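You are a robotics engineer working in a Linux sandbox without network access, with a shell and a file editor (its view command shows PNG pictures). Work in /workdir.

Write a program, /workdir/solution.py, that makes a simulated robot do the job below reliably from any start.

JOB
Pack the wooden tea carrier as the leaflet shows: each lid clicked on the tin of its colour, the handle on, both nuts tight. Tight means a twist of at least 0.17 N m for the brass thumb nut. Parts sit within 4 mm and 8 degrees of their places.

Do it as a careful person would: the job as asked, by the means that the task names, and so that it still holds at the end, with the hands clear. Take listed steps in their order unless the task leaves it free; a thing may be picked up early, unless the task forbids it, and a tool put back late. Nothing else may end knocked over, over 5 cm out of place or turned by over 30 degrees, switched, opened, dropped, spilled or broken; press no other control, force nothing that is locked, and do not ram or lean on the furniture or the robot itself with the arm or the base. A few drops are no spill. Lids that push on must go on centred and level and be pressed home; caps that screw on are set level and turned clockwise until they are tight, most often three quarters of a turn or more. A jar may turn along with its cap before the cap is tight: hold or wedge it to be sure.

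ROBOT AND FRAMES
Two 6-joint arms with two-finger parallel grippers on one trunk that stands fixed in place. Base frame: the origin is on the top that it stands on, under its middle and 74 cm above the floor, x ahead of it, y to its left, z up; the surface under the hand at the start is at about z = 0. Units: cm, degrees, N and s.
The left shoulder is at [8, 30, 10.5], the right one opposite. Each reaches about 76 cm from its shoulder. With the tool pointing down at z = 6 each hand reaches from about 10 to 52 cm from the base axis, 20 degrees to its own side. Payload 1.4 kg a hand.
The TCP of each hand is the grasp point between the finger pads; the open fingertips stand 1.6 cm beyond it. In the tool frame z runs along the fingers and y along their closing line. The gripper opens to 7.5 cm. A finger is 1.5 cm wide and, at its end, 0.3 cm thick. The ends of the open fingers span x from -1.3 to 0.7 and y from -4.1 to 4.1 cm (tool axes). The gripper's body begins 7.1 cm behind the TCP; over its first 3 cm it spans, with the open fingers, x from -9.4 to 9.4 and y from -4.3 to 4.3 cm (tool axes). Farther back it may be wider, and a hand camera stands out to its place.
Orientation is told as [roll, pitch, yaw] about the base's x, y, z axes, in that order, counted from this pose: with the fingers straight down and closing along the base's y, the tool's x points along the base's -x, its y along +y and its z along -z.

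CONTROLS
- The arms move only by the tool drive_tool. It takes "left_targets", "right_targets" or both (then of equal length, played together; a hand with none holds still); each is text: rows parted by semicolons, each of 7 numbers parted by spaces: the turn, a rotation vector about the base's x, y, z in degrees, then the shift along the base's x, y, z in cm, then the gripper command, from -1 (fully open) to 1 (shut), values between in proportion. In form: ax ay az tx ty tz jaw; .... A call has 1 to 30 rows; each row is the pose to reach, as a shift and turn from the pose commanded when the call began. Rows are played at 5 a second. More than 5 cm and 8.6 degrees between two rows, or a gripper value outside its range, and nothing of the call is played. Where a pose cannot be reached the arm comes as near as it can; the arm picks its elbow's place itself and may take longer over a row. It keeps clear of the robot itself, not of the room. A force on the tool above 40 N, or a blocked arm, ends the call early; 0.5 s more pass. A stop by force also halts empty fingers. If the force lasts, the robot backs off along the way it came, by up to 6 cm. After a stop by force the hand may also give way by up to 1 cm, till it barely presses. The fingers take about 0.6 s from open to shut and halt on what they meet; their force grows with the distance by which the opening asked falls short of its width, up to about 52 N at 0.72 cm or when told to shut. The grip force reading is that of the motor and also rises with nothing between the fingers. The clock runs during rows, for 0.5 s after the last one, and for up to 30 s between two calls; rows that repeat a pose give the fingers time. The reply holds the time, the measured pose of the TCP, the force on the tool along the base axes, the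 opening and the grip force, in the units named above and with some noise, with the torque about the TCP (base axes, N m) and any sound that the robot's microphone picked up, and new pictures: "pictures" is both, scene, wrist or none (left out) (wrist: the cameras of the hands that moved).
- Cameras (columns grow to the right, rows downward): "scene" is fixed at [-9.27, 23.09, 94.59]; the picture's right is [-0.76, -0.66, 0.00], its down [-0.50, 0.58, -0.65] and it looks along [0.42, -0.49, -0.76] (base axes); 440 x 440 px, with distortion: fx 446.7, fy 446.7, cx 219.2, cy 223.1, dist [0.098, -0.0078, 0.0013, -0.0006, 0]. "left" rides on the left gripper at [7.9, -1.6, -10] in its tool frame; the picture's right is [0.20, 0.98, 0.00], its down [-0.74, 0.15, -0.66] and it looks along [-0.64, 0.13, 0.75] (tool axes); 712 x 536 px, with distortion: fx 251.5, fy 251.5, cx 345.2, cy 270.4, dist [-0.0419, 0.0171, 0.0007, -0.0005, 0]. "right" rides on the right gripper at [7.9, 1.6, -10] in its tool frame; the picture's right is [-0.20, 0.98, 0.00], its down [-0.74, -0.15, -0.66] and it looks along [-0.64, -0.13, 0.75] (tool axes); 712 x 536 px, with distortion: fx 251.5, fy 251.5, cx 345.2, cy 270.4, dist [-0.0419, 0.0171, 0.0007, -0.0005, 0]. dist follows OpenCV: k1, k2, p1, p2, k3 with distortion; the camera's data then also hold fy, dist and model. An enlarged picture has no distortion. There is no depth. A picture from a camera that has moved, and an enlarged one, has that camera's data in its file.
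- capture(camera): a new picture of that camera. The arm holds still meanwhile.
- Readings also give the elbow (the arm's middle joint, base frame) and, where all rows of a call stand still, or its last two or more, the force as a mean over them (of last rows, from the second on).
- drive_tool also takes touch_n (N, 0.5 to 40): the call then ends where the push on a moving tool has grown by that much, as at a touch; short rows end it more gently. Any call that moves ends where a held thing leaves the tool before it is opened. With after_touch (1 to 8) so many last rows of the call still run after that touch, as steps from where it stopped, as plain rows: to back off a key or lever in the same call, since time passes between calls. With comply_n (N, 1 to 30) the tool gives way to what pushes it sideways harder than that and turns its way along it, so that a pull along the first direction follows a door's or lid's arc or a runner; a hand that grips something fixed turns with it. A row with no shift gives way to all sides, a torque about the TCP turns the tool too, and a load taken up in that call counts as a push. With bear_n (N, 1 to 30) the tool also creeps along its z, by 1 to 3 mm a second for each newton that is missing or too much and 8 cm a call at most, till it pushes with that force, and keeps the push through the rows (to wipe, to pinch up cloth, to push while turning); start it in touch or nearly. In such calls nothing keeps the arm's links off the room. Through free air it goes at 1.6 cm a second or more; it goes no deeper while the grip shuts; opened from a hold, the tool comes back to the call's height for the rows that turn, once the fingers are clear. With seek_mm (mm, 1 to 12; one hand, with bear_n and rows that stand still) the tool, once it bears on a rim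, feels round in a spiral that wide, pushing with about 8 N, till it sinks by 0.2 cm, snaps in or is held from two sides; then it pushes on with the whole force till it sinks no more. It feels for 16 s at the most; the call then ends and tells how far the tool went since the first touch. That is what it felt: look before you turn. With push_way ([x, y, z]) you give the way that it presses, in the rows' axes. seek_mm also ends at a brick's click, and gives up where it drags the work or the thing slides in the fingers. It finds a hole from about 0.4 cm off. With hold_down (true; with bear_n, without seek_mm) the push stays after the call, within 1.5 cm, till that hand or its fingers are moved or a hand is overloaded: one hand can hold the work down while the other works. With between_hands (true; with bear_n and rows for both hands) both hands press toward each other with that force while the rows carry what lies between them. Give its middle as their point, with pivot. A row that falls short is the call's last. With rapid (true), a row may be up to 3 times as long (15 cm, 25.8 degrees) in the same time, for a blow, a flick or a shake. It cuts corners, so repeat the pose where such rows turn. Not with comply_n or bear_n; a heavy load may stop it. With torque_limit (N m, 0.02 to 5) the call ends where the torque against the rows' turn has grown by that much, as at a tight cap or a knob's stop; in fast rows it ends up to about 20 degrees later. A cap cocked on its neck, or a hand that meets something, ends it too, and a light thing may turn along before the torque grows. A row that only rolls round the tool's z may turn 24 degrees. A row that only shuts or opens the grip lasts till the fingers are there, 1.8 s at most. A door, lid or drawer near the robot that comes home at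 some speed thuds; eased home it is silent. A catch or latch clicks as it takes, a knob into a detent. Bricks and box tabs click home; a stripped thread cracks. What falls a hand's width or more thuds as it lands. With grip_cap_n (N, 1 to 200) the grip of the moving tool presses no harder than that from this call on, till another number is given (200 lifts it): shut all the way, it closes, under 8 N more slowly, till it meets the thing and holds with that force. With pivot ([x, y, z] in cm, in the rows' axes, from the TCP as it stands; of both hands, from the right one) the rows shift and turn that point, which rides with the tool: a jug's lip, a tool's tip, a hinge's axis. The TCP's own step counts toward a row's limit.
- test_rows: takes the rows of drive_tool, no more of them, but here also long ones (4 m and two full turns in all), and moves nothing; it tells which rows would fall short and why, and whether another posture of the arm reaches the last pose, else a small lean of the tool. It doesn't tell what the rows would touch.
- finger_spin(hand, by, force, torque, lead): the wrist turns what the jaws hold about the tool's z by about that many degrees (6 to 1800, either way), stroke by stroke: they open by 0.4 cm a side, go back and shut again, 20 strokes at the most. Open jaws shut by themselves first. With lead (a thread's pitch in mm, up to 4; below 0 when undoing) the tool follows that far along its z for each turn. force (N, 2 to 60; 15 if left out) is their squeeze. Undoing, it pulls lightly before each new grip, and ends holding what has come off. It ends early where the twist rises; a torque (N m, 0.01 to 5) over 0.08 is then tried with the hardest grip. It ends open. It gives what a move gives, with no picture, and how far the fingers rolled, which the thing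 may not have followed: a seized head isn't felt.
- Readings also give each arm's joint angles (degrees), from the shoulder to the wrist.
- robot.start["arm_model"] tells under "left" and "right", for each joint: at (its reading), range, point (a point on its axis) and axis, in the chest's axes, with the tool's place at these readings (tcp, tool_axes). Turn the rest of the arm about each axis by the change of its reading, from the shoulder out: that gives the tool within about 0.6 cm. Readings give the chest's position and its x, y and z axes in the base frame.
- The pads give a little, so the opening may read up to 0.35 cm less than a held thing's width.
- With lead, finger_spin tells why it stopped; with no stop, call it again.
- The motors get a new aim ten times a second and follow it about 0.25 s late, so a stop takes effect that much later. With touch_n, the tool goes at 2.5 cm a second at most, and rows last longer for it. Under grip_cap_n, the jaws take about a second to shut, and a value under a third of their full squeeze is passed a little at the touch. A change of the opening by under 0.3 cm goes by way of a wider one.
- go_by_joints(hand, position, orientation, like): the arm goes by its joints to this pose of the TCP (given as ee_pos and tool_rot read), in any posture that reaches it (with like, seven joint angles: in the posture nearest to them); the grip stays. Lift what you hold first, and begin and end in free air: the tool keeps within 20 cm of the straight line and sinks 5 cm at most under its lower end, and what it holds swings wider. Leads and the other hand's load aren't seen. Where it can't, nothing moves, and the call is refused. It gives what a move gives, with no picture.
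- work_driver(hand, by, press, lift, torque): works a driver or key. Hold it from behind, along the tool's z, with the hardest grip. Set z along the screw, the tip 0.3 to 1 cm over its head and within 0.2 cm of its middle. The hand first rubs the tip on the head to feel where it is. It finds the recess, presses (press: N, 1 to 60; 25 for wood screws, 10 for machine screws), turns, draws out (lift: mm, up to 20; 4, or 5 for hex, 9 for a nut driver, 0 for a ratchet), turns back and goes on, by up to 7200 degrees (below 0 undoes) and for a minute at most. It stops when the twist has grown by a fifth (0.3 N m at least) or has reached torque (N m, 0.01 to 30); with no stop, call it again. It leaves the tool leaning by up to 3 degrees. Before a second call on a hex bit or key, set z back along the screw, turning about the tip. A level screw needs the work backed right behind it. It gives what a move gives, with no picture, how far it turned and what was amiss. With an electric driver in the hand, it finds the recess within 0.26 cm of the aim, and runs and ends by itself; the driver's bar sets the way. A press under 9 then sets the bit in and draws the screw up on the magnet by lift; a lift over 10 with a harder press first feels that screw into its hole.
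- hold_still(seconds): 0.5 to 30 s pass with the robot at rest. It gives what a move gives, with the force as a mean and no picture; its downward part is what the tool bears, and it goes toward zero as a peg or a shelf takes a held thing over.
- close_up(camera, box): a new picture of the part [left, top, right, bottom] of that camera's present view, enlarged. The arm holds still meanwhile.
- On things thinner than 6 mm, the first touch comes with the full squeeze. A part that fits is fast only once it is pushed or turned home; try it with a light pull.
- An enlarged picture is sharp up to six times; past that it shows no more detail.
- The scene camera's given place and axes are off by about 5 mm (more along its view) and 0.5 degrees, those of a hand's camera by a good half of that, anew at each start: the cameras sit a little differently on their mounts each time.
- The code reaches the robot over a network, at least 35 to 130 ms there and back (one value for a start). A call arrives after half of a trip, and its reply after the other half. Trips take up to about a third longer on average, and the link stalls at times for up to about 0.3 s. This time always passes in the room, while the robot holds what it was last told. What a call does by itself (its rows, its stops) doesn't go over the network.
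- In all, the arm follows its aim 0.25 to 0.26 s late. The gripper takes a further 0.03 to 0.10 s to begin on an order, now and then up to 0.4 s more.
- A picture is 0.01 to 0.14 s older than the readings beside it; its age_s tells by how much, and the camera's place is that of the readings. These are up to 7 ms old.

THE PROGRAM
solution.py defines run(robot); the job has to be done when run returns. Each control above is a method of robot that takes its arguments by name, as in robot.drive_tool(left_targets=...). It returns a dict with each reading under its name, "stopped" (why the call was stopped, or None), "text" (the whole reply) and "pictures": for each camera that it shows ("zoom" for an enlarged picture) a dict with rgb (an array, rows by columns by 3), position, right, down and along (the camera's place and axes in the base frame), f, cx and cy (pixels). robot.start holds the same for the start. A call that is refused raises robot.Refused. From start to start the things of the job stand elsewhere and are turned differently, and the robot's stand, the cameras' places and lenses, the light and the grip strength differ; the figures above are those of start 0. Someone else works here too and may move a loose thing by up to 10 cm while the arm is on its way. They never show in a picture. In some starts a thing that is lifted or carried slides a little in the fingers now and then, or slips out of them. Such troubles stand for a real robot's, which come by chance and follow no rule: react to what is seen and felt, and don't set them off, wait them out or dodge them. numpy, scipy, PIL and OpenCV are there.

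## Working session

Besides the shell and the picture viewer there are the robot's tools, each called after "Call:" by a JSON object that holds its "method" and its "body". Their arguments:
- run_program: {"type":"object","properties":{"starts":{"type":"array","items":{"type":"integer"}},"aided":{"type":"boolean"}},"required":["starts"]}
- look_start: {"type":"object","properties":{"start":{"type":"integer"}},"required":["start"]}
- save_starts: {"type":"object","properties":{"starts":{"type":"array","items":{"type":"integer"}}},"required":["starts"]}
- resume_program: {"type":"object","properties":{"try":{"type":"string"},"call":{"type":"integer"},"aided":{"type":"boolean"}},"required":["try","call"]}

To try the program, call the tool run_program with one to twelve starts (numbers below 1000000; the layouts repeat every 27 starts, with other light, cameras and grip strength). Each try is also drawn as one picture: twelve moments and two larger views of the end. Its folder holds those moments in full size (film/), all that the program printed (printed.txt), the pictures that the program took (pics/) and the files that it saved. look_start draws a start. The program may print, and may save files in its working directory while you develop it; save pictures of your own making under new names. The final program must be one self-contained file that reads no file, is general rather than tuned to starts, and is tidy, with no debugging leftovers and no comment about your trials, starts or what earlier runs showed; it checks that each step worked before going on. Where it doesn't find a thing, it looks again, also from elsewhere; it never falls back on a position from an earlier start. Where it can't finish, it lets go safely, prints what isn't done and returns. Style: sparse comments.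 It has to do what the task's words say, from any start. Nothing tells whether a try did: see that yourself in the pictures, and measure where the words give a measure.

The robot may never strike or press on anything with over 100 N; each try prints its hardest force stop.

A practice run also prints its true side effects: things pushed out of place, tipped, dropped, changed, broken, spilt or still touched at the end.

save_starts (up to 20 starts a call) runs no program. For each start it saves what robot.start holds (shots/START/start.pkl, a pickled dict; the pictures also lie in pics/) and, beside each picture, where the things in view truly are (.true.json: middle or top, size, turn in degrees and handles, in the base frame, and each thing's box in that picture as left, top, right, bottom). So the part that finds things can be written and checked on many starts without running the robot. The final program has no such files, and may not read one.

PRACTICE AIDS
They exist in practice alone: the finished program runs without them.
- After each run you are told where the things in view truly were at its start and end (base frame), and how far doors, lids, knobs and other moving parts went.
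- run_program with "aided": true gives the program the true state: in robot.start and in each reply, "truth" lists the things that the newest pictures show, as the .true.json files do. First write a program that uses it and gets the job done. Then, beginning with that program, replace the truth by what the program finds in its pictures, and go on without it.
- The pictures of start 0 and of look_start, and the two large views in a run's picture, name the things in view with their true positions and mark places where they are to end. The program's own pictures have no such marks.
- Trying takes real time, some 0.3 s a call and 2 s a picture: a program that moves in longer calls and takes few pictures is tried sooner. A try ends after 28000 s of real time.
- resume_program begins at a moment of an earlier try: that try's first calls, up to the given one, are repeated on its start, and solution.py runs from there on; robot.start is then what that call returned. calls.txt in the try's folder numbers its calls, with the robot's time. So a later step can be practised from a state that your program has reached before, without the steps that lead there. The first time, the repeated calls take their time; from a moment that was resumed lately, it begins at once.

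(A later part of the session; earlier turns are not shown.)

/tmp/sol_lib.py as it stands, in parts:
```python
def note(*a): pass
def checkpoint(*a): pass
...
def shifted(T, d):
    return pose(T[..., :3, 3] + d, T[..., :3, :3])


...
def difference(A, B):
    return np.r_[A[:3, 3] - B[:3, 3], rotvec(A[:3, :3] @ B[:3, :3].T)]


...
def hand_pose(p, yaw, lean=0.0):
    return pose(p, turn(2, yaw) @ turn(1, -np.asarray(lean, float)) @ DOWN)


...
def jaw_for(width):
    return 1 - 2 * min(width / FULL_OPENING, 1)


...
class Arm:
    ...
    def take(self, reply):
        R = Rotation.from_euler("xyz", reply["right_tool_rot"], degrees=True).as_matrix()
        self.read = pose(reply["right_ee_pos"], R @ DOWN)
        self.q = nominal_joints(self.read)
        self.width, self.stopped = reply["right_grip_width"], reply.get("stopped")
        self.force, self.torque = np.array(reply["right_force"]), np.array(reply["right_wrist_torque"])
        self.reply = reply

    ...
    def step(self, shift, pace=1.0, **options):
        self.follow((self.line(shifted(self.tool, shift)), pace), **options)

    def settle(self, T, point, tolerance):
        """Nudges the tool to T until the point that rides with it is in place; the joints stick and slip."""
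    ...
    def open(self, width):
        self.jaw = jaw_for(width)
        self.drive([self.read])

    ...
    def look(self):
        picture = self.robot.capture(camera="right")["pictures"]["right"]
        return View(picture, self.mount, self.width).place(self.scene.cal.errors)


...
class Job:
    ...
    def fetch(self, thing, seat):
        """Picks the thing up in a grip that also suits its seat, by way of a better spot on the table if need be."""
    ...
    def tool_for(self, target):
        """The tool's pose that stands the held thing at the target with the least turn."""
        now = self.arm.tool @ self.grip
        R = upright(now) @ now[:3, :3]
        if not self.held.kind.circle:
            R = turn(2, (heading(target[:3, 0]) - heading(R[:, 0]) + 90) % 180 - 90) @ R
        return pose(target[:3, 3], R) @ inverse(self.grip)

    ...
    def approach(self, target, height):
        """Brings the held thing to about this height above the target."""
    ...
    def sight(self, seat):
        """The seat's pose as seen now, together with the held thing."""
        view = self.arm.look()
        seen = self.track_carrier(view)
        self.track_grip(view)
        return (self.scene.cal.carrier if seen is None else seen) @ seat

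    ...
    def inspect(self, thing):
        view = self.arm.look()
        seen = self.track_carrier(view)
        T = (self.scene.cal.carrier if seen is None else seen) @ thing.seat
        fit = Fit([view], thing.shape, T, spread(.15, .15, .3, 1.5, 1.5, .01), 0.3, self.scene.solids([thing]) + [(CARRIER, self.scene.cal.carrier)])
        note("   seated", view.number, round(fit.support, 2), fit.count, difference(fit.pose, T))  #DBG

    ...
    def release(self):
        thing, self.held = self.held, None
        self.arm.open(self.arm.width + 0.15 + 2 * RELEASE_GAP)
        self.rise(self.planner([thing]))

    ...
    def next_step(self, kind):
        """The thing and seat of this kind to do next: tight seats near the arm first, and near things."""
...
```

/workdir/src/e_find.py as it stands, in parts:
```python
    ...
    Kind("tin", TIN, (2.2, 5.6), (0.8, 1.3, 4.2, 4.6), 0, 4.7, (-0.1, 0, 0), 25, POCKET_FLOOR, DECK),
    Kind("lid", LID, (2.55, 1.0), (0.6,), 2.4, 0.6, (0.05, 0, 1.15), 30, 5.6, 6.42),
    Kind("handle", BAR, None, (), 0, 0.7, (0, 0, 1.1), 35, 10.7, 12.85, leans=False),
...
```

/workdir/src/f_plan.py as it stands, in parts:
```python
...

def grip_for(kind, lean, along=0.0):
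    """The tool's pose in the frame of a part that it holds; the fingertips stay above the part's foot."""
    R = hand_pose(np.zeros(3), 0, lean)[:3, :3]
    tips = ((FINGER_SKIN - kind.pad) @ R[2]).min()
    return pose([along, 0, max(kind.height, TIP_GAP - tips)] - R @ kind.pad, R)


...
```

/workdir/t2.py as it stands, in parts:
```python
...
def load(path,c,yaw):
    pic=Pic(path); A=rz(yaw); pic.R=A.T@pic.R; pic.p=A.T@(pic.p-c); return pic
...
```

View /workdir/runs/015_start2/film.png

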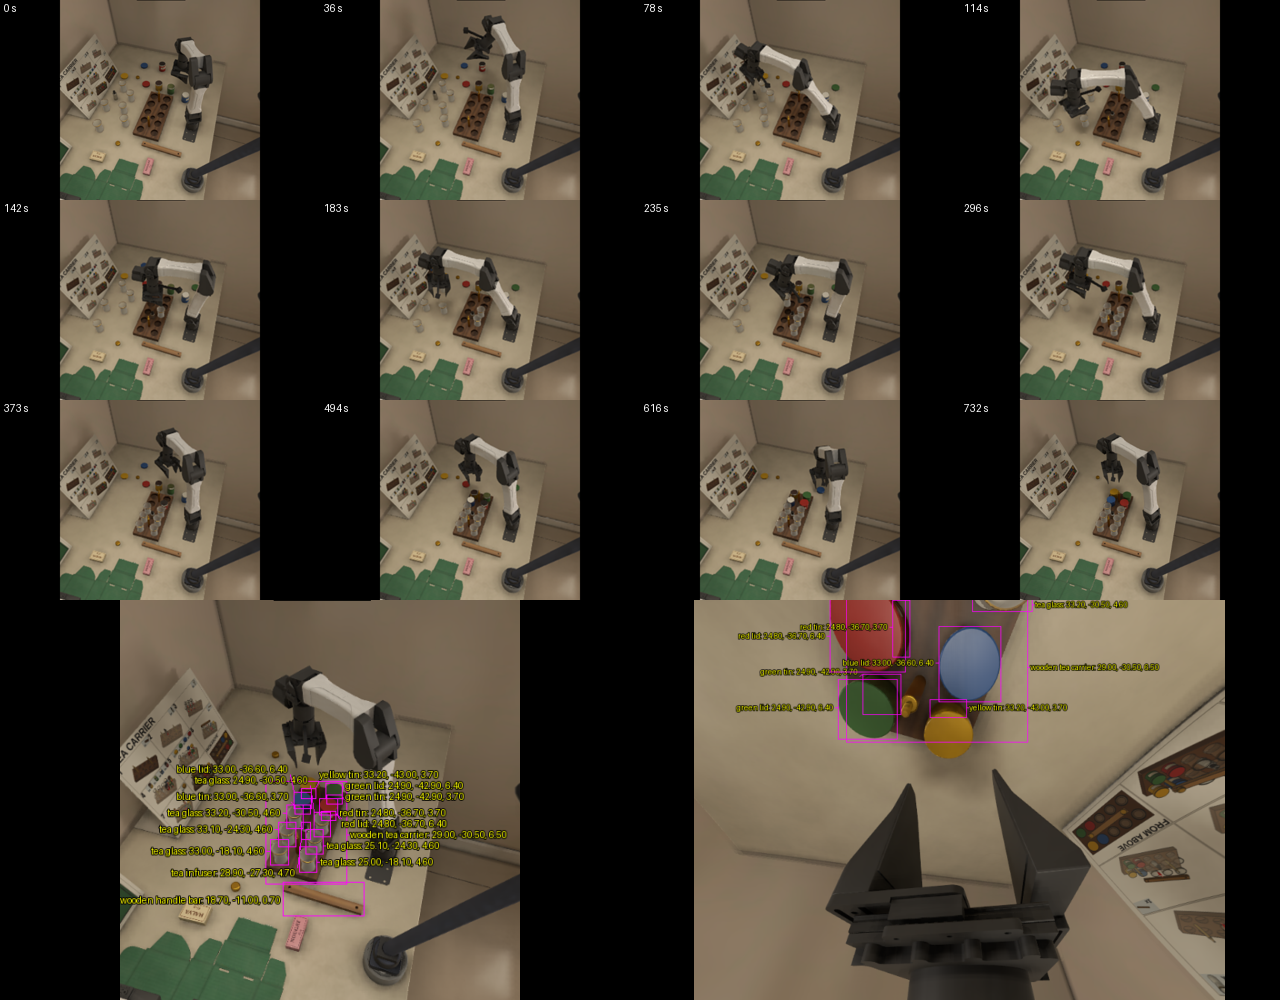

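```bash
cd /workdir && ls runs/015_start2/film && cat shots/2/pics/000_scene.true.json | python3 -c "
import json,sys
d=json.load(sys.stdin)
for t in d['things']: print({k:v for k,v in t.items() if k!='box'})
print({k:v for k,v in d.items() if k!='things'})"
```

```text
00_0s.png
01_36s.png
02_78s.png
03_114s.png
04_142s.png
05_183s.png
06_235s.png
07_296s.png
08_373s.png
09_494s.png
10_616s.png
11_732s.png
{'name': 'wooden tea carrier', 'centre': [29.0, -30.5, 6.5], 'size': [31.6, 14.8, 12.9], 'yaw': -90.0, 'tilt': 0, 'foot_top_z': [0.0, 12.9]}
{'name': 'tea glass', 'centre': [47.3, -27.5, 3.8], 'size': [4.7, 4.7, 7.7], 'yaw': -167.0, 'tilt': 0, 'foot_top_z': [0.0, 7.7]}
{'name': 'tea glass', 'centre': [58.3, -26.2, 3.8], 'size': [4.7, 4.7, 7.7], 'yaw': -85.0, 'tilt': 0, 'foot_top_z': [0.0, 7.7]}
{'name': 'tea glass', 'centre': [46.7, -37.5, 3.8], 'size': [4.7, 4.7, 7.7], 'yaw': -101.0, 'tilt': 0, 'foot_top_z': [0.0, 7.7]}
{'name': 'tea glass', 'centre': [42.9, -19.5, 3.8], 'size': [4.7, 4.7, 7.7], 'yaw': 81.0, 'tilt': 0, 'foot_top_z': [0.0, 7.7]}
{'name': 'tea glass', 'centre': [54.5, -43.5, 3.8], 'size': [4.7, 4.7, 7.7], 'yaw': 37.0, 'tilt': 0, 'foot_top_z': [0.0, 7.7]}
{'name': 'tea glass', 'centre': [55.4, -12.3, 3.8], 'size': [4.7, 4.7, 7.7], 'yaw': 80.0, 'tilt': 0, 'foot_top_z': [0.0, 7.7]}
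{'name': 'red tin', 'centre': [36.2, -70.0, 2.9], 'size': [4.7, 4.7, 5.8], 'yaw': -135.0, 'tilt': 0, 'foot_top_z': [0.0, 5.8]}
{'name': 'blue tin', 'centre': [14.2, -47.4, 2.9], 'size': [4.7, 4.7, 5.8], 'yaw': -105.0, 'tilt': 0, 'foot_top_z': [0.0, 5.8]}
{'name': 'green tin', 'centre': [24.7, -51.3, 2.9], 'size': [4.7, 4.7, 5.8], 'yaw': 35.0, 'tilt': 0, 'foot_top_z': [0.0, 5.8]}
{'name': 'yellow tin', 'centre': [33.0, -51.8, 2.9], 'size': [4.7, 4.7, 5.8], 'yaw': -9.0, 'tilt': 0, 'foot_top_z': [0.0, 5.8]}
{'name': 'tea infuser', 'centre': [56.5, -35.5, 3.9], 'size': [2.5, 2.5, 7.8], 'yaw': 162.0, 'tilt': 0, 'foot_top_z': [0.0, 7.8]}
{'name': 'wooden handle bar', 'centre': [18.7, -11.0, 0.7], 'size': [21.6, 2.4, 1.3], 'yaw': 179.0, 'tilt': 0, 'foot_top_z': [0.0, 1.3]}
{'name': 'red lid', 'centre': [42.4, -52.8, 0.6], 'size': [5.2, 5.2, 1.2], 'yaw': -9.0, 'tilt': 0, 'foot_top_z': [0.0, 1.2]}
{'name': 'blue lid', 'centre': [49.8, -69.7, 0.6], 'size': [5.2, 5.2, 1.2], 'yaw': -30.0, 'tilt': 0, 'foot_top_z': [0.0, 1.2]}
{'name': 'green lid', 'centre': [9.9, -59.6, 0.6], 'size': [5.2, 5.2, 1.2], 'yaw': -125.0, 'tilt': 0, 'foot_top_z': [0.0, 1.2]}
{'time_s': 0.0}
```

```bash
cd /workdir && ls runs/001_start0/pics runs/004_start2/pics runs/005_start0/pics | head -80; ls v pics | head -60
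```

```text
runs/001_start0/pics:
000_left.json
000_left.png
000_right.json
000_right.png
000_scene.json
000_scene.png
001_zoom.json
001_zoom.png
002_zoom.json
002_zoom.png
003_zoom.json
003_zoom.png
004_zoom.json
004_zoom.png
005_zoom.json
005_zoom.png
006_zoom.json
006_zoom.png
007_zoom.json
007_zoom.png
008_zoom.json
008_zoom.png
009_zoom.json
009_zoom.png

runs/004_start2/pics:
000_left.json
000_left.png
000_right.json
000_right.png
000_scene.json
000_scene.png
001_right.json
001_right.png
002_right.json
002_right.png
003_right.json
003_right.png
004_right.json
004_right.png
006_right.json
006_right.png
007_right.json
007_right.png
008_right.json
008_right.png
010_right.json
010_right.png
011_right.json
011_right.png
012_right.json
012_right.png
013_right.json
013_right.png
015_right.json
015_right.png
016_right.json
016_right.png
018_right.json
018_right.png
019_right.json
019_right.png
020_right.json
020_right.png
022_right.json
022_right.png
023_right.json
023_right.png
024_right.json
024_right.png
026_right.json
026_right.png
027_right.json
027_right.png
028_right.json
028_right.png
030_right.json
030_right.png
031_right.json
pics:

v:
a.png
b.png
self.png
```

```bash
cd /workdir && python3 -c "
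import cv2,glob,numpy as np
ims=[cv2.resize(cv2.imread(f),(420,420)) for f in sorted(glob.glob('runs/001_start0/pics/*_zoom.png'))]
while len(ims)%3: ims.append(ims[0]*0)
cv2.imwrite('v/a.png',np.vstack([np.hstack(ims[i:i+3]) for i in range(0,len(ims),3)]))"
```

```text
(no output)
```

View /workdir/v/a.png

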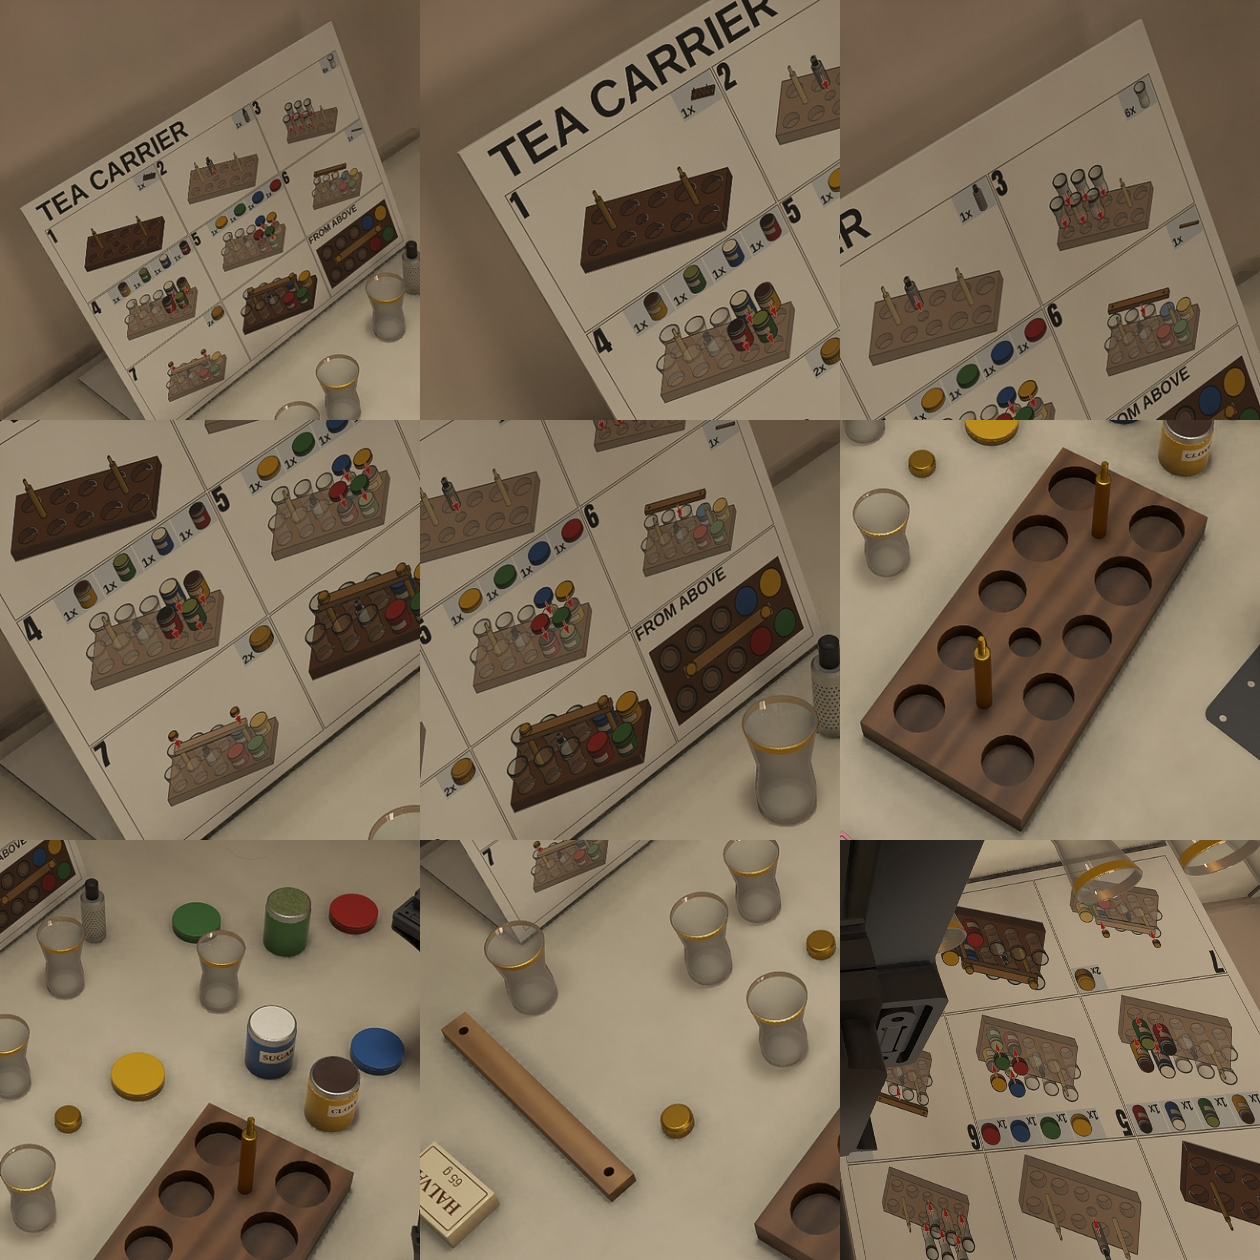

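```bash
cd /workdir && python3 - <<'E'
import re
p='src/e_find.py'; s=open(p).read()
s=s.replace('30, 5.6, 6.42)','30, 5.8, 6.42)')
open(p,'w').write(s)
p='src/f_plan.py'; s=open(p).read()
s=s.replace('''def grip_for(kind, lean, along=0.0):''','''def grip_for(kind, lean, along=None):''')
s=s.replace('''    R = hand_pose(np.zeros(3), 0, lean)[:3, :3]
    tips''','''    R = hand_pose(np.zeros(3), 0, lean)[:3, :3]
    along = (0 if kind.circle else -2.8) if along is None else along
    tips''')
open(p,'w').write(s)
E
cat > exp3.py <<'E'
def hang(self, seat):
    arm, thing = self.arm, self.held
    level = thing.kind.rim + 0.2
    self.approach(lambda: self.scene.cal.carrier @ seat, level + 0.6)
    for _ in range(2):
        target = self.sight(seat)
        T = shifted(self.tool_for(target), level * Z)
        arm.settle(T, self.grip[:3, 3], 0.05)
        note("   bar", difference(arm.tool, T))
    checkpoint(self)
    for _ in range(4):
        arm.step(-0.55 * Z, 0.4, rest=0)
        note("   down", difference(arm.tool, self.tool_for(target)), arm.force, arm.torque)
        target = self.sight(seat)
        note("   seen", difference(arm.tool, self.tool_for(target)))
    thing.seat = seat
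    self.release()
    self.inspect(thing)
    thing.done = True


def screw(self, seat):
    arm, thing = self.arm, self.held
    level = thing.kind.rim + 0.2
    self.approach(lambda: self.scene.cal.carrier @ seat, level + 0.6)
    for _ in range(2):
        target = self.sight(seat)
        T = shifted(self.tool_for(target), level * Z)
        arm.settle(T, self.grip[:3, 3], 0.05)
    checkpoint(self)
    for _ in range(5):
        arm.step(-0.15 * Z, 0.4, rest=0)
        note("   down", difference(arm.tool, self.tool_for(target)), arm.force, arm.torque)
    target = self.sight(seat)
    note("   seen", difference(arm.tool, self.tool_for(target)))
    for _ in range(4):
        arm.take(arm.robot.finger_spin(hand="right", by=720, force=15, torque=0.25, lead=1))
        note("   spun", difference(arm.tool, self.tool_for(target)), arm.force, arm.torque, arm.width, arm.q)
        arm.look()
        if arm.stopped:
            break
    thing.seat = seat
    arm.jaw = jaw_for(arm.width)
    self.release()
    self.inspect(thing)
    thing.done = True


def pack(self):
    for kind, put in (("handle", hang), ("nut", screw)):
        while step := self.next_step(kind):
            thing, seat = step
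            checkpoint(self)
            if self.held is not thing:
                self.fetch(thing, seat)
            put(self, seat)


Job.pack = pack
E
python3 build.py resume runs/015_start2 17 exp3.py; sed -n 1,12p runs/015_start2/calls.txt; tail -3 runs/015_start2/calls.txt
```

```text
resume at call 464 done 15
1 2.2 s drive_tool
2 6.2 s drive_tool
3 6.2 s capture
4 8.2 s drive_tool
5 8.3 s capture
6 10.5 s drive_tool
7 10.6 s capture
8 12.9 s drive_tool
9 12.9 s capture
10 15.1 s drive_tool
11 15.2 s capture
12 17.4 s drive_tool
462 729.3 s drive_tool
463 731.7 s drive_tool
464 731.8 s capture
```

Call:
{"method": "resume_program", "body": {"try": "015_start2", "call": 464, "aided": true}}

```text
start 2: the program ran to its end; ended at 1331 s after 131 calls; force stops 0; side effects: none; picture: runs/016_start2/film.png
truly, at the start (base frame, cm): wooden tea carrier middle [29.0, -30.5, 6.5], turned -90.0 degrees; tea glass middle [47.3, -27.5, 3.8], turned -167.0 degrees; tea glass middle [58.3, -26.2, 3.8], turned -85.0 degrees; tea glass middle [46.7, -37.5, 3.8], turned -101.0 degrees; tea glass middle [42.9, -19.5, 3.8], turned 81.0 degrees; tea glass middle [54.5, -43.5, 3.8], turned 37.0 degrees; tea glass middle [55.4, -12.3, 3.8], turned 80.0 degrees; red tin middle [36.2, -70.0, 2.9], turned -135.0 degrees; blue tin middle [14.2, -47.4, 2.9], turned -105.0 degrees; green tin middle [24.7, -51.3, 2.9], turned 35.0 degrees; yellow tin middle [33.0, -51.8, 2.9], turned -9.0 degrees; tea infuser middle [56.5, -35.5, 3.9], turned 162.0 degrees; wooden handle bar middle [18.7, -11.0, 0.7], turned 179.0 degrees; red lid middle [42.4, -52.8, 0.6], turned -9.0 degrees; blue lid middle [49.8, -69.7, 0.6], turned -30.0 degrees; green lid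 middle [9.9, -59.6, 0.6], turned -125.0 degrees
truly, at the end (base frame, cm): wooden tea carrier middle [29.0, -30.5, 6.5], turned -90.0 degrees; tea glass middle [25.0, -18.2, 4.6], turned -2.0 degrees; tea glass middle [33.0, -18.1, 4.6], turned -32.0 degrees; tea glass middle [25.0, -24.5, 4.6], turned -38.0 degrees; tea glass middle [24.8, -30.6, 4.6], turned 36.0 degrees; tea glass middle [33.1, -30.5, 4.6], turned 37.0 degrees; tea glass middle [33.1, -24.3, 4.6], turned 5.0 degrees; red tin middle [24.9, -36.7, 3.7], turned -180.0 degrees; blue tin middle [33.0, -36.6, 3.7], turned 44.0 degrees; green tin middle [24.8, -43.0, 3.7], turned 12.0 degrees; yellow tin middle [33.2, -42.8, 3.7], turned 15.0 degrees; tea infuser middle [28.9, -27.3, 4.7], turned -168.0 degrees; wooden handle bar middle [29.0, -30.5, 11.5], turned -90.0 degrees; red lid middle [24.9, -36.7, 6.4], turned -32.0 degrees; blue lid middle [33.0, -36.6, 6.4], turned 90.0 degrees; green lid middle [24.8, -43.0, 6.4], turned -142.0 degrees
calls 132 shots 38 cpu 21
```

```bash
cd /workdir; cut -c1-330 runs/016_start2/notes.txt
```

```text
CHECKPOINT 0 call 465 done 15
fetch handle picks [ inf  inf 2.92 0.47 0.29 0.4  0.47 0.52  inf 0.95] puts [0.41] 0 18
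pick handle [ 19.75 -10.91] cost 0.47 q [ 63. -11. 137.  47. 105.  62.] [ 63. -14. 106.  82. 105.  61.]
   cross gap 2.52
   locate #1 handle 0.99 None [ 0.05 -0.07  0.    0.    0.    0.  ]
   locate #2 handle 0.96 None [ 0.01  0.01  0.    0.    0.   -0.04]
      settle [-0.01 -0.05 -0.3 ] 0.2
      settle [0.06 0.04 0.01] 0.2
   shut 2.28 33.2 [-0.05  0.01 -0.02  0.02  0.12  0.06]
put handle cost 0.1 q [-67.  -3. 131.  43.  76. -51.] [-67.  -7. 100.  77.  76. -51.]
   cross gap 3.0
   grip #3 0.94 85 [ 0.05  0.01  0.13 -0.05 -0.09 -0.11] [0.02 0.02 0.04 0.65 0.25 0.08]
   carrier #3 0.67 147 [ 0.03 -0.02  0.02  0.03  0.01 -0.04] [0.05 0.04 0.05 0.19 0.15 0.24]
put handle cost 0.1 q [-67.  -3. 130.  43.  76. -51.] [-67.  -7. 100.  77.  76. -51.]
   cross gap 3.0
   grip #4 0.98 86 [ 0.    0.   -0.01  0.05  0.05 -0.  ] [0.02 0.02 0.04 0.65 0.24 0.08]
   >> call 15 drive_tool t 758.9 [16.39, -52.93, 2.23] [-0.7, -0.1, 1.4] | stopped in row 10 (right hand): TOUCH
   >> call 16 drive_tool t 760.1 [16.34, -52.95, 2.22] [0.2, -0.6, 0.8] | stopped in row 2 (right hand): TOUCH
fetch handle picks [0.13 0.08 0.09 0.1  0.11 0.12 0.13 0.35 0.4  0.72] puts [0.41] 0 0
pick handle [ 19.67 -54.58] cost 0.13 q [-59.   9. 119.  54.  90. -44.] [-58.   4.  91.  86.  90. -43.]
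   cross gap 3.0
   locate #5 handle 0.94 None [-0.02  0.06  0.    0.    0.   -0.12]
   locate #6 handle 0.99 None [-0.07 -0.05  0.    0.    0.   -0.03]
      settle [-0.04  0.01 -0.36] 0.3
      settle [-0.03 -0.03 -0.02] 0.3
   shut 2.35 33.6 [-0.02  0.01  0.02  0.1   0.07 -0.1 ]
put handle cost 0.41 q [  3.  -7. 111.  79.  90. -88.] [  3.  -7. 102.  87.  90. -88.]
   cross gap 1.8
   grip #7 0.85 56 [-0.02  0.03  0.02  0.01  0.22  0.28] [0.07 0.04 0.23 1.39 0.69 0.39]
   carrier #7 0.98 54 [-0.02 -0.02 -0.01 -0.03  0.03 -0.  ] [0.02 0.19 0.05 0.24 0.19 0.12]
put handle cost 0.41 q [  3.  -6. 110.  79.  89. -89.] [  3.  -7. 102.  87.  89. -89.]
   cross gap 1.59
   carrier #8 0.98 51 [-0.05 -0.02  0.   -0.02  0.04 -0.09] [0.02 0.2  0.05 0.23 0.19 0.13]
   grip #8 0.82 54 [-0.   -0.01  0.02  0.01  0.13  0.05] [0.06 0.03 0.22 1.39 0.69 0.37]
      settle [ 0.07 -0.03 -0.86] 0.1
      settle [-0.04 -0.09  0.07] 0.1
      settle [-0.03 -0.02  0.06] 0.1
   bar [ 0.03  0.03 -0.06 -0.05 -0.04  0.02]
   carrier #9 0.98 50 [-0.04 -0.05 -0.   -0.05  0.05 -0.19] [0.02 0.2  0.04 0.23 0.19 0.13]
   grip #9 0.8 53 [ 0.   -0.01  0.02  0.01  0.12  0.03] [0.06 0.03 0.22 1.39 0.69 0.37]
      settle [-0.04 -0.04  0.07] 0.2
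      settle [ 0.09 -0.02  0.08] 0.2
      settle [-0.04  0.08 -0.1 ] 0.2
      settle [-0.02  0.05 -0.02] 0.2
      settle [-0.03 -0.04 -0.05] 0.2
      settle [0.06 0.01 0.1 ] 0.2
      settle [-0.01 -0.05  0.01] 0.2
   bar [ 0.03 -0.03  0.07 -0.17 -0.15 -0.01]
CHECKPOINT 1 call 506 done 15
   down [-0.04  0.02  1.96 -0.17 -0.05  0.1 ] [1.5 1.  0.8] [-0.01  0.04  0.02]
   carrier #10 0.98 48 [-0.02 -0.03 -0.   -0.03  0.02 -0.14] [0.02 0.2  0.04 0.23 0.19 0.13]
   grip #10 0.79 52 [ 0.   -0.    0.02  0.02  0.29  0.05] [0.06 0.04 0.22 1.42 0.69 0.38]
   seen [-0.07 -0.01  1.94 -0.46 -0.07 -0.1 ]
   down [-0.07 -0.    1.22 -0.37  0.03 -0.1 ] [ 1.6 -0.2  0.5] [-0.02  0.02  0.01]
   carrier #11 0.96 48 [-0.   -0.02  0.01 -0.03 -0.01 -0.04] [0.02 0.21 0.04 0.23 0.2  0.13]
   grip #11 0.89 59 [-0.   -0.01  0.02  0.01 -0.06 -0.01] [0.06 0.04 0.22 1.42 0.69 0.37]
   seen [-0.06 -0.    1.19 -0.31  0.02 -0.09]
   down [-0.03 -0.02  0.62 -0.31  0.02 -0.09] [ 1.4 -0.1  1.2] [-0.04  0.    0.03]
   carrier #12 0.81 62 [-0.02 -0.04  0.01  0.01 -0.13 -0.13] [0.02 0.05 0.04 0.21 0.11 0.12]
   grip #12 0.85 51 [ 0.    0.01 -0.04  0.01  0.57  0.14] [0.06 0.05 0.23 1.55 0.7  0.4 ]
   seen [ 0.    0.04  0.68 -0.88  0.02 -0.1 ]
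   down [ 0.06  0.02  0.27 -0.88 -0.08 -0.2 ] [-1.8  0.  -0.8] [-0.01 -0.01 -0.02]
   carrier #13 0.77 58 [ 0.02 -0.07 -0.   -0.03 -0.11 -0.12] [0.02 0.06 0.04 0.21 0.11 0.12]
   grip #13 0.7 43 [ 0.03  0.01 -0.05  0.04  0.87  0.24] [0.06 0.06 0.23 1.54 0.7  0.41]
   seen [ 0.02  0.06  0.38 -1.76 -0.11 -0.42]
   carrier #14 0.71 76 [ 0.03 -0.04  0.    0.02 -0.04 -0.07] [0.02 0.04 0.03 0.16 0.11 0.1 ]
   seated #14 0.86 69 [ 0.02 -0.06  0.13 -0.52  0.08  0.  ]
CHECKPOINT 2 call 517 done 16
fetch nut picks [0.73 0.42 0.17 0.   0.   0.   0.01 0.21 0.95 1.02] puts [2.8] 0 12
pick nut [43.25 -7.29] cost 0.73 q [31. 52. 54. 77. 89.  0.] [31. 20. 71. 86. 89. -0.]
   cross gap 2.75
   locate #15 nut 0.83 yellow [-0.05  0.05  0.    0.    0.   -0.  ]
   locate #16 nut 0.81 yellow [ 0.06 -0.04  0.    0.    0.    0.  ]
      settle [-0.04 -0.   -0.27] 0.4
      settle [-0.02 -0.02  0.04] 0.4
   shut 2.41 21.1 [ 0.04  0.06 -0.14 -0.18 -0.08  0.01]
put nut cost 3.18 q [ 29.   0. 101.  81.  89. -62.] [ 29.   1.  94.  87.  89. -62.]
   cross gap 1.97
   grip #17 0.84 35 [-0.1   0.03  0.06  0.04  1.2   0.  ] [0.03 0.08 0.1  1.33 0.67 0.01]
   carrier #17 0.97 43 [ 0.02  0.02  0.01  0.03 -0.03  0.02] [0.03 0.09 0.05 0.21 0.14 0.19]
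put nut cost 3.3 q [ 28.  -0. 101.  80.  88. -63.] [ 28.   1.  95.  87.  88. -63.]
   cross gap 1.84
   carrier #18 1.0 35 [ 0.04  0.02 -0.01 -0.01 -0.01  0.17] [0.03 0.21 0.05 0.26 0.19 0.2 ]
   grip #18 0.93 38 [-0.02 -0.01  0.03  0.05  0.53  0.  ] [0.03 0.08 0.09 1.33 0.68 0.02]
      settle [ 0.01  0.   -0.88] 0.6
      settle [0.01 0.02 0.02] 0.6
   carrier #19 1.0 33 [ 0.04  0.01  0.   -0.   -0.03  0.1 ] [0.03 0.21 0.05 0.26 0.2  0.19]
   grip #19 0.93 38 [-0.02  0.    0.03  0.05  0.09  0.  ] [0.03 0.08 0.09 1.31 0.68 0.02]
      settle [ 0.01 -0.    0.04] 0.7
      settle [ 0.04 -0.03 -0.01] 0.2
CHECKPOINT 3 call 533 done 16
   down [-0.03  0.02  0.96 -0.12  0.09 -0.  ] [0.9 1.  0.2] [ 0.01 -0.01 -0.01]
   down [-0.06  0.08  0.82 -0.22  0.09 -0.  ] [1.3 1.5 0.2] [-0.03  0.   -0.02]
   down [-0.01  0.06  0.7  -0.12  0.09  0.  ] [ 0.9  1.2 -0.3] [-0.02  0.03 -0.03]
   down [-0.03  0.1   0.58 -0.02  0.09  0.  ] [3.  2.4 5.5] [ 0.01  0.01 -0.02]
   down [-0.04  0.1   0.56 -0.02 -0.11  0.  ] [2.1 1.5 7.5] [0.04 0.07 0.01]
   carrier #20 1.0 32 [-0.   -0.01 -0.03 -0.04  0.05  0.03] [0.03 0.22 0.05 0.25 0.2  0.19]
   grip #20 0.96 40 [-0.05 -0.01  0.04  0.02  1.04  0.  ] [0.03 0.08 0.1  1.3  0.67 0.02]
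   seen [-0.04  0.18  0.52 -1.06 -0.13  0.  ]
   >> call 76 finger_spin t 919.4 [29.08, -21.45, 14.2] [2.2, 0.4, 0.2] | fingers rolled: 720.0 / strokes: 6
   spun [-0.17  0.28  0.24 -1.06 -0.3   0.  ] [2.2 0.4 0.2] [-0.01  0.02  0.  ] 7.47 [ 28.1   -0.94 101.44  80.86  87.64 -65.95]
   >> call 78 finger_spin t 1004.7 [29.0, -21.2, 13.79] [-0.2, 0.6, -0.3] | fingers rolled: 632.0 / strokes: 5
   spun [ 0.02 -0.2  -0.2   4.89  0.38  0.  ] [-0.2  0.6 -0.3] [0.03 0.01 0.01] 7.5 [  8.8   -5.21 107.17  80.31  87.29  92.69]
   >> call 80 finger_spin t 1069.5 [29.08, -21.49, 13.78] [-1.5, 0.7, -0.1] | fingers rolled: 540.0 / strokes: 4
   spun [ 0.11 -0.5  -0.21  4.58  0.67  0.  ] [-1.5  0.7 -0.1] [0.02 0.01 0.02] 7.5 [  8.27  -4.67 106.67  80.56  87.56  90.86]
   >> call 82 finger_spin t 1173.3 [28.84, -21.16, 12.13] [1.8, 0.0, -0.4] | fingers rolled: 284.0 / strokes: 5 / stopped: the twist at the wrist rose to the torque asked for
   spun [-0.15 -0.16 -1.84  3.95  0.63  0.  ] [ 1.8  0.  -0.4] [ 0.01 -0.04  0.04] 7.5 [  9.69  -6.02 111.45  77.57  88.11 100.6 ]
   carrier #25 0.91 80 [-0.04  0.08 -0.04  0.1   0.11  0.14] [0.03 0.04 0.05 0.19 0.19 0.15]
   seated #25 0.79 75 [ 0.02  0.06  0.19  0.34 -0.31  0.  ]
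CHECKPOINT 4 call 550 done 17
fetch nut picks [ inf  inf  inf 0.37 0.33 0.   0.   0.2  1.07 0.9 ] puts [2.78] 0 18
pick nut [ 50.95 -57.18] cost 0.37 q [-31.  55.  47.  62.  89.  -2.] [-31.  44.  33.  84.  90.  -2.]
   cross gap 2.25
   locate #26 nut 0.85 yellow [ 0.1  -0.17  0.    0.    0.   -0.  ]
   locate #26 nut 0.83 yellow [ 0.11 -0.18  0.    0.    0.   -0.  ]
   locate #27 nut 0.88 yellow [ 0.03 -0.01  0.    0.    0.    0.  ]
      settle [ 0.04  0.02 -0.3 ] 0.2
      settle [-0.05 -0.03 -0.02] 0.3
   shut 2.41 20.4 [ 0.1   0.01 -0.06 -0.03 -0.06  0.24]
put nut cost 0.0 q [-61.  -1. 130.  35.  90.  -1.] [-60.  -5. 100.  70.  90.  -1.]
   cross gap 3.0
   grip #28 0.95 39 [-0.08 -0.01  0.13 -0.03  0.57 -0.  ] [0.04 0.1  0.08 1.   0.79 0.2 ]
   carrier #28 1.0 43 [ 0.01 -0.12 -0.02 -0.14 -0.03  0.08] [0.12 0.01 0.09 0.24 0.18 0.1 ]
put nut cost 0.0 q [-61.  -2. 130.  35.  90.  -1.] [-60.  -6. 101.  69.  90.  -1.]
   cross gap 3.0
   grip #29 0.94 38 [-0.03 -0.    0.03 -0.02 -0.18  0.  ] [0.05 0.1  0.08 0.99 0.78 0.22]
fetch nut picks [0.11 0.   0.   0.   0.   0.   0.   0.21 0.56 1.  ] puts [2.78] 0 0
pick nut [ 19.51 -54.45] cost 0.11 q [-61.  15. 111.  55.  90.  -1.] [-61.  10.  84.  86.  90.  -1.]
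   cross gap 3.0
   locate #30 nut 0.74 yellow [-0.05  0.21  0.    0.    0.   -0.  ]
   locate #30 nut 0.72 yellow [-0.05  0.22  0.    0.    0.   -0.  ]
   locate #31 nut 0.85 yellow [0.07 0.04 0.   0.   0.   0.  ]
      settle [ 0.06  0.03 -0.27] 0.3
      settle [ 0.07 -0.05  0.08] 0.3
   shut 2.4 21.8 [-0.07  0.01 -0.06 -0.2   0.21 -0.14]
put nut cost 3.03 q [-30.   2. 100.  81.  90.  59.] [-30.   1.  94.  86.  90.  59.]
   cross gap 1.87
   grip #32 0.95 40 [ 0.01  0.02 -0.01 -0.03  1.42 -0.  ] [0.03 0.08 0.1  1.25 0.67 0.02]
   carrier #32 0.95 35 [ 0.01  0.03  0.01  0.01 -0.02  0.14] [0.03 0.22 0.06 0.26 0.19 0.22]
put nut cost 3.19 q [-29.   1. 100.  81.  91.  60.] [-29.   1.  93.  87.  91.  60.]
   cross gap 1.9
   carrier #33 0.97 32 [-0.    0.02 -0.02  0.04  0.03  0.07] [0.03 0.24 0.06 0.26 0.22 0.22]
   grip #33 0.98 41 [ 0.    0.01 -0.   -0.04  0.46 -0.  ] [0.03 0.08 0.09 1.22 0.67 0.02]
      settle [ 0.05 -0.04 -0.93] 0.7
      settle [-0.06  0.01 -0.06] 0.6
      settle [-0.03  0.02 -0.01] 0.7
   carrier #34 1.0 32 [ 0.01  0.02  0.01  0.01 -0.01  0.1 ] [0.03 0.24 0.05 0.26 0.23 0.21]
   grip #34 0.95 40 [-0.03 -0.    0.04 -0.04 -0.1   0.  ] [0.03 0.07 0.09 1.23 0.67 0.02]
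      settle [-0.03  0.06  0.03] 0.6
      settle [ 0.06 -0.04  0.05] 0.6
      settle [ 0.07 -0.04  0.04] 0.6
      settle [-0.02 -0.02  0.05] 0.6
CHECKPOINT 5 call 584 done 17
   down [ 0.02  0.01  0.92  0.55  0.14 -0.  ] [ 0.8 -0.3  0.2] [ 0.04  0.   -0.01]
   down [-0.01 -0.06  0.76  0.45  0.14 -0.  ] [ 0.  -0.6  0.2] [0.02 0.01 0.  ]
   down [-0.01 -0.06  0.65  0.35  0.14 -0.  ] [ 2.3 -1.9  4.7] [0.07 0.06 0.02]
   down [-0.02 -0.06  0.63  0.26 -0.07 -0.  ] [ 1.9 -1.8  7.7] [-0.02  0.04 -0.02]
   down [-0.02 -0.07  0.57  0.26 -0.17 -0.  ] [ 2.  -2.1 10.8] [-0.04  0.05  0.01]
   carrier #35 1.0 30 [-0.03  0.03 -0.04  0.03  0.06  0.12] [0.03 0.25 0.05 0.26 0.23 0.22]
   grip #35 0.98 41 [-0.03 -0.01  0.06 -0.05  0.66 -0.  ] [0.03 0.08 0.1  1.22 0.67 0.02]
   seen [-0.03 -0.13  0.51  0.92 -0.22 -0.  ]
   >> call 127 finger_spin t 1327.9 [28.48, -39.86, 12.77] [0.6, -1.7, 2.8] | fingers rolled: 391.0 / strokes: 4 / stopped: the grip shut on nothing
   spun [-0.54 -0.26 -1.3  -3.3   3.5   0.  ] [ 0.6 -1.7  2.8] [0.08 0.05 0.2 ] 4.07 [-13.81   1.52 103.12  78.51  91.87 -56.51]
   carrier #37 0.73 183 [-0.08 -0.08 -0.01 -0.01  0.09 -0.26] [0.02 0.02 0.05 0.16 0.2  0.07]
   seated #37 0.4 41 [-0.01 -0.04  0.01  0.3  -0.11  0.  ]
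```

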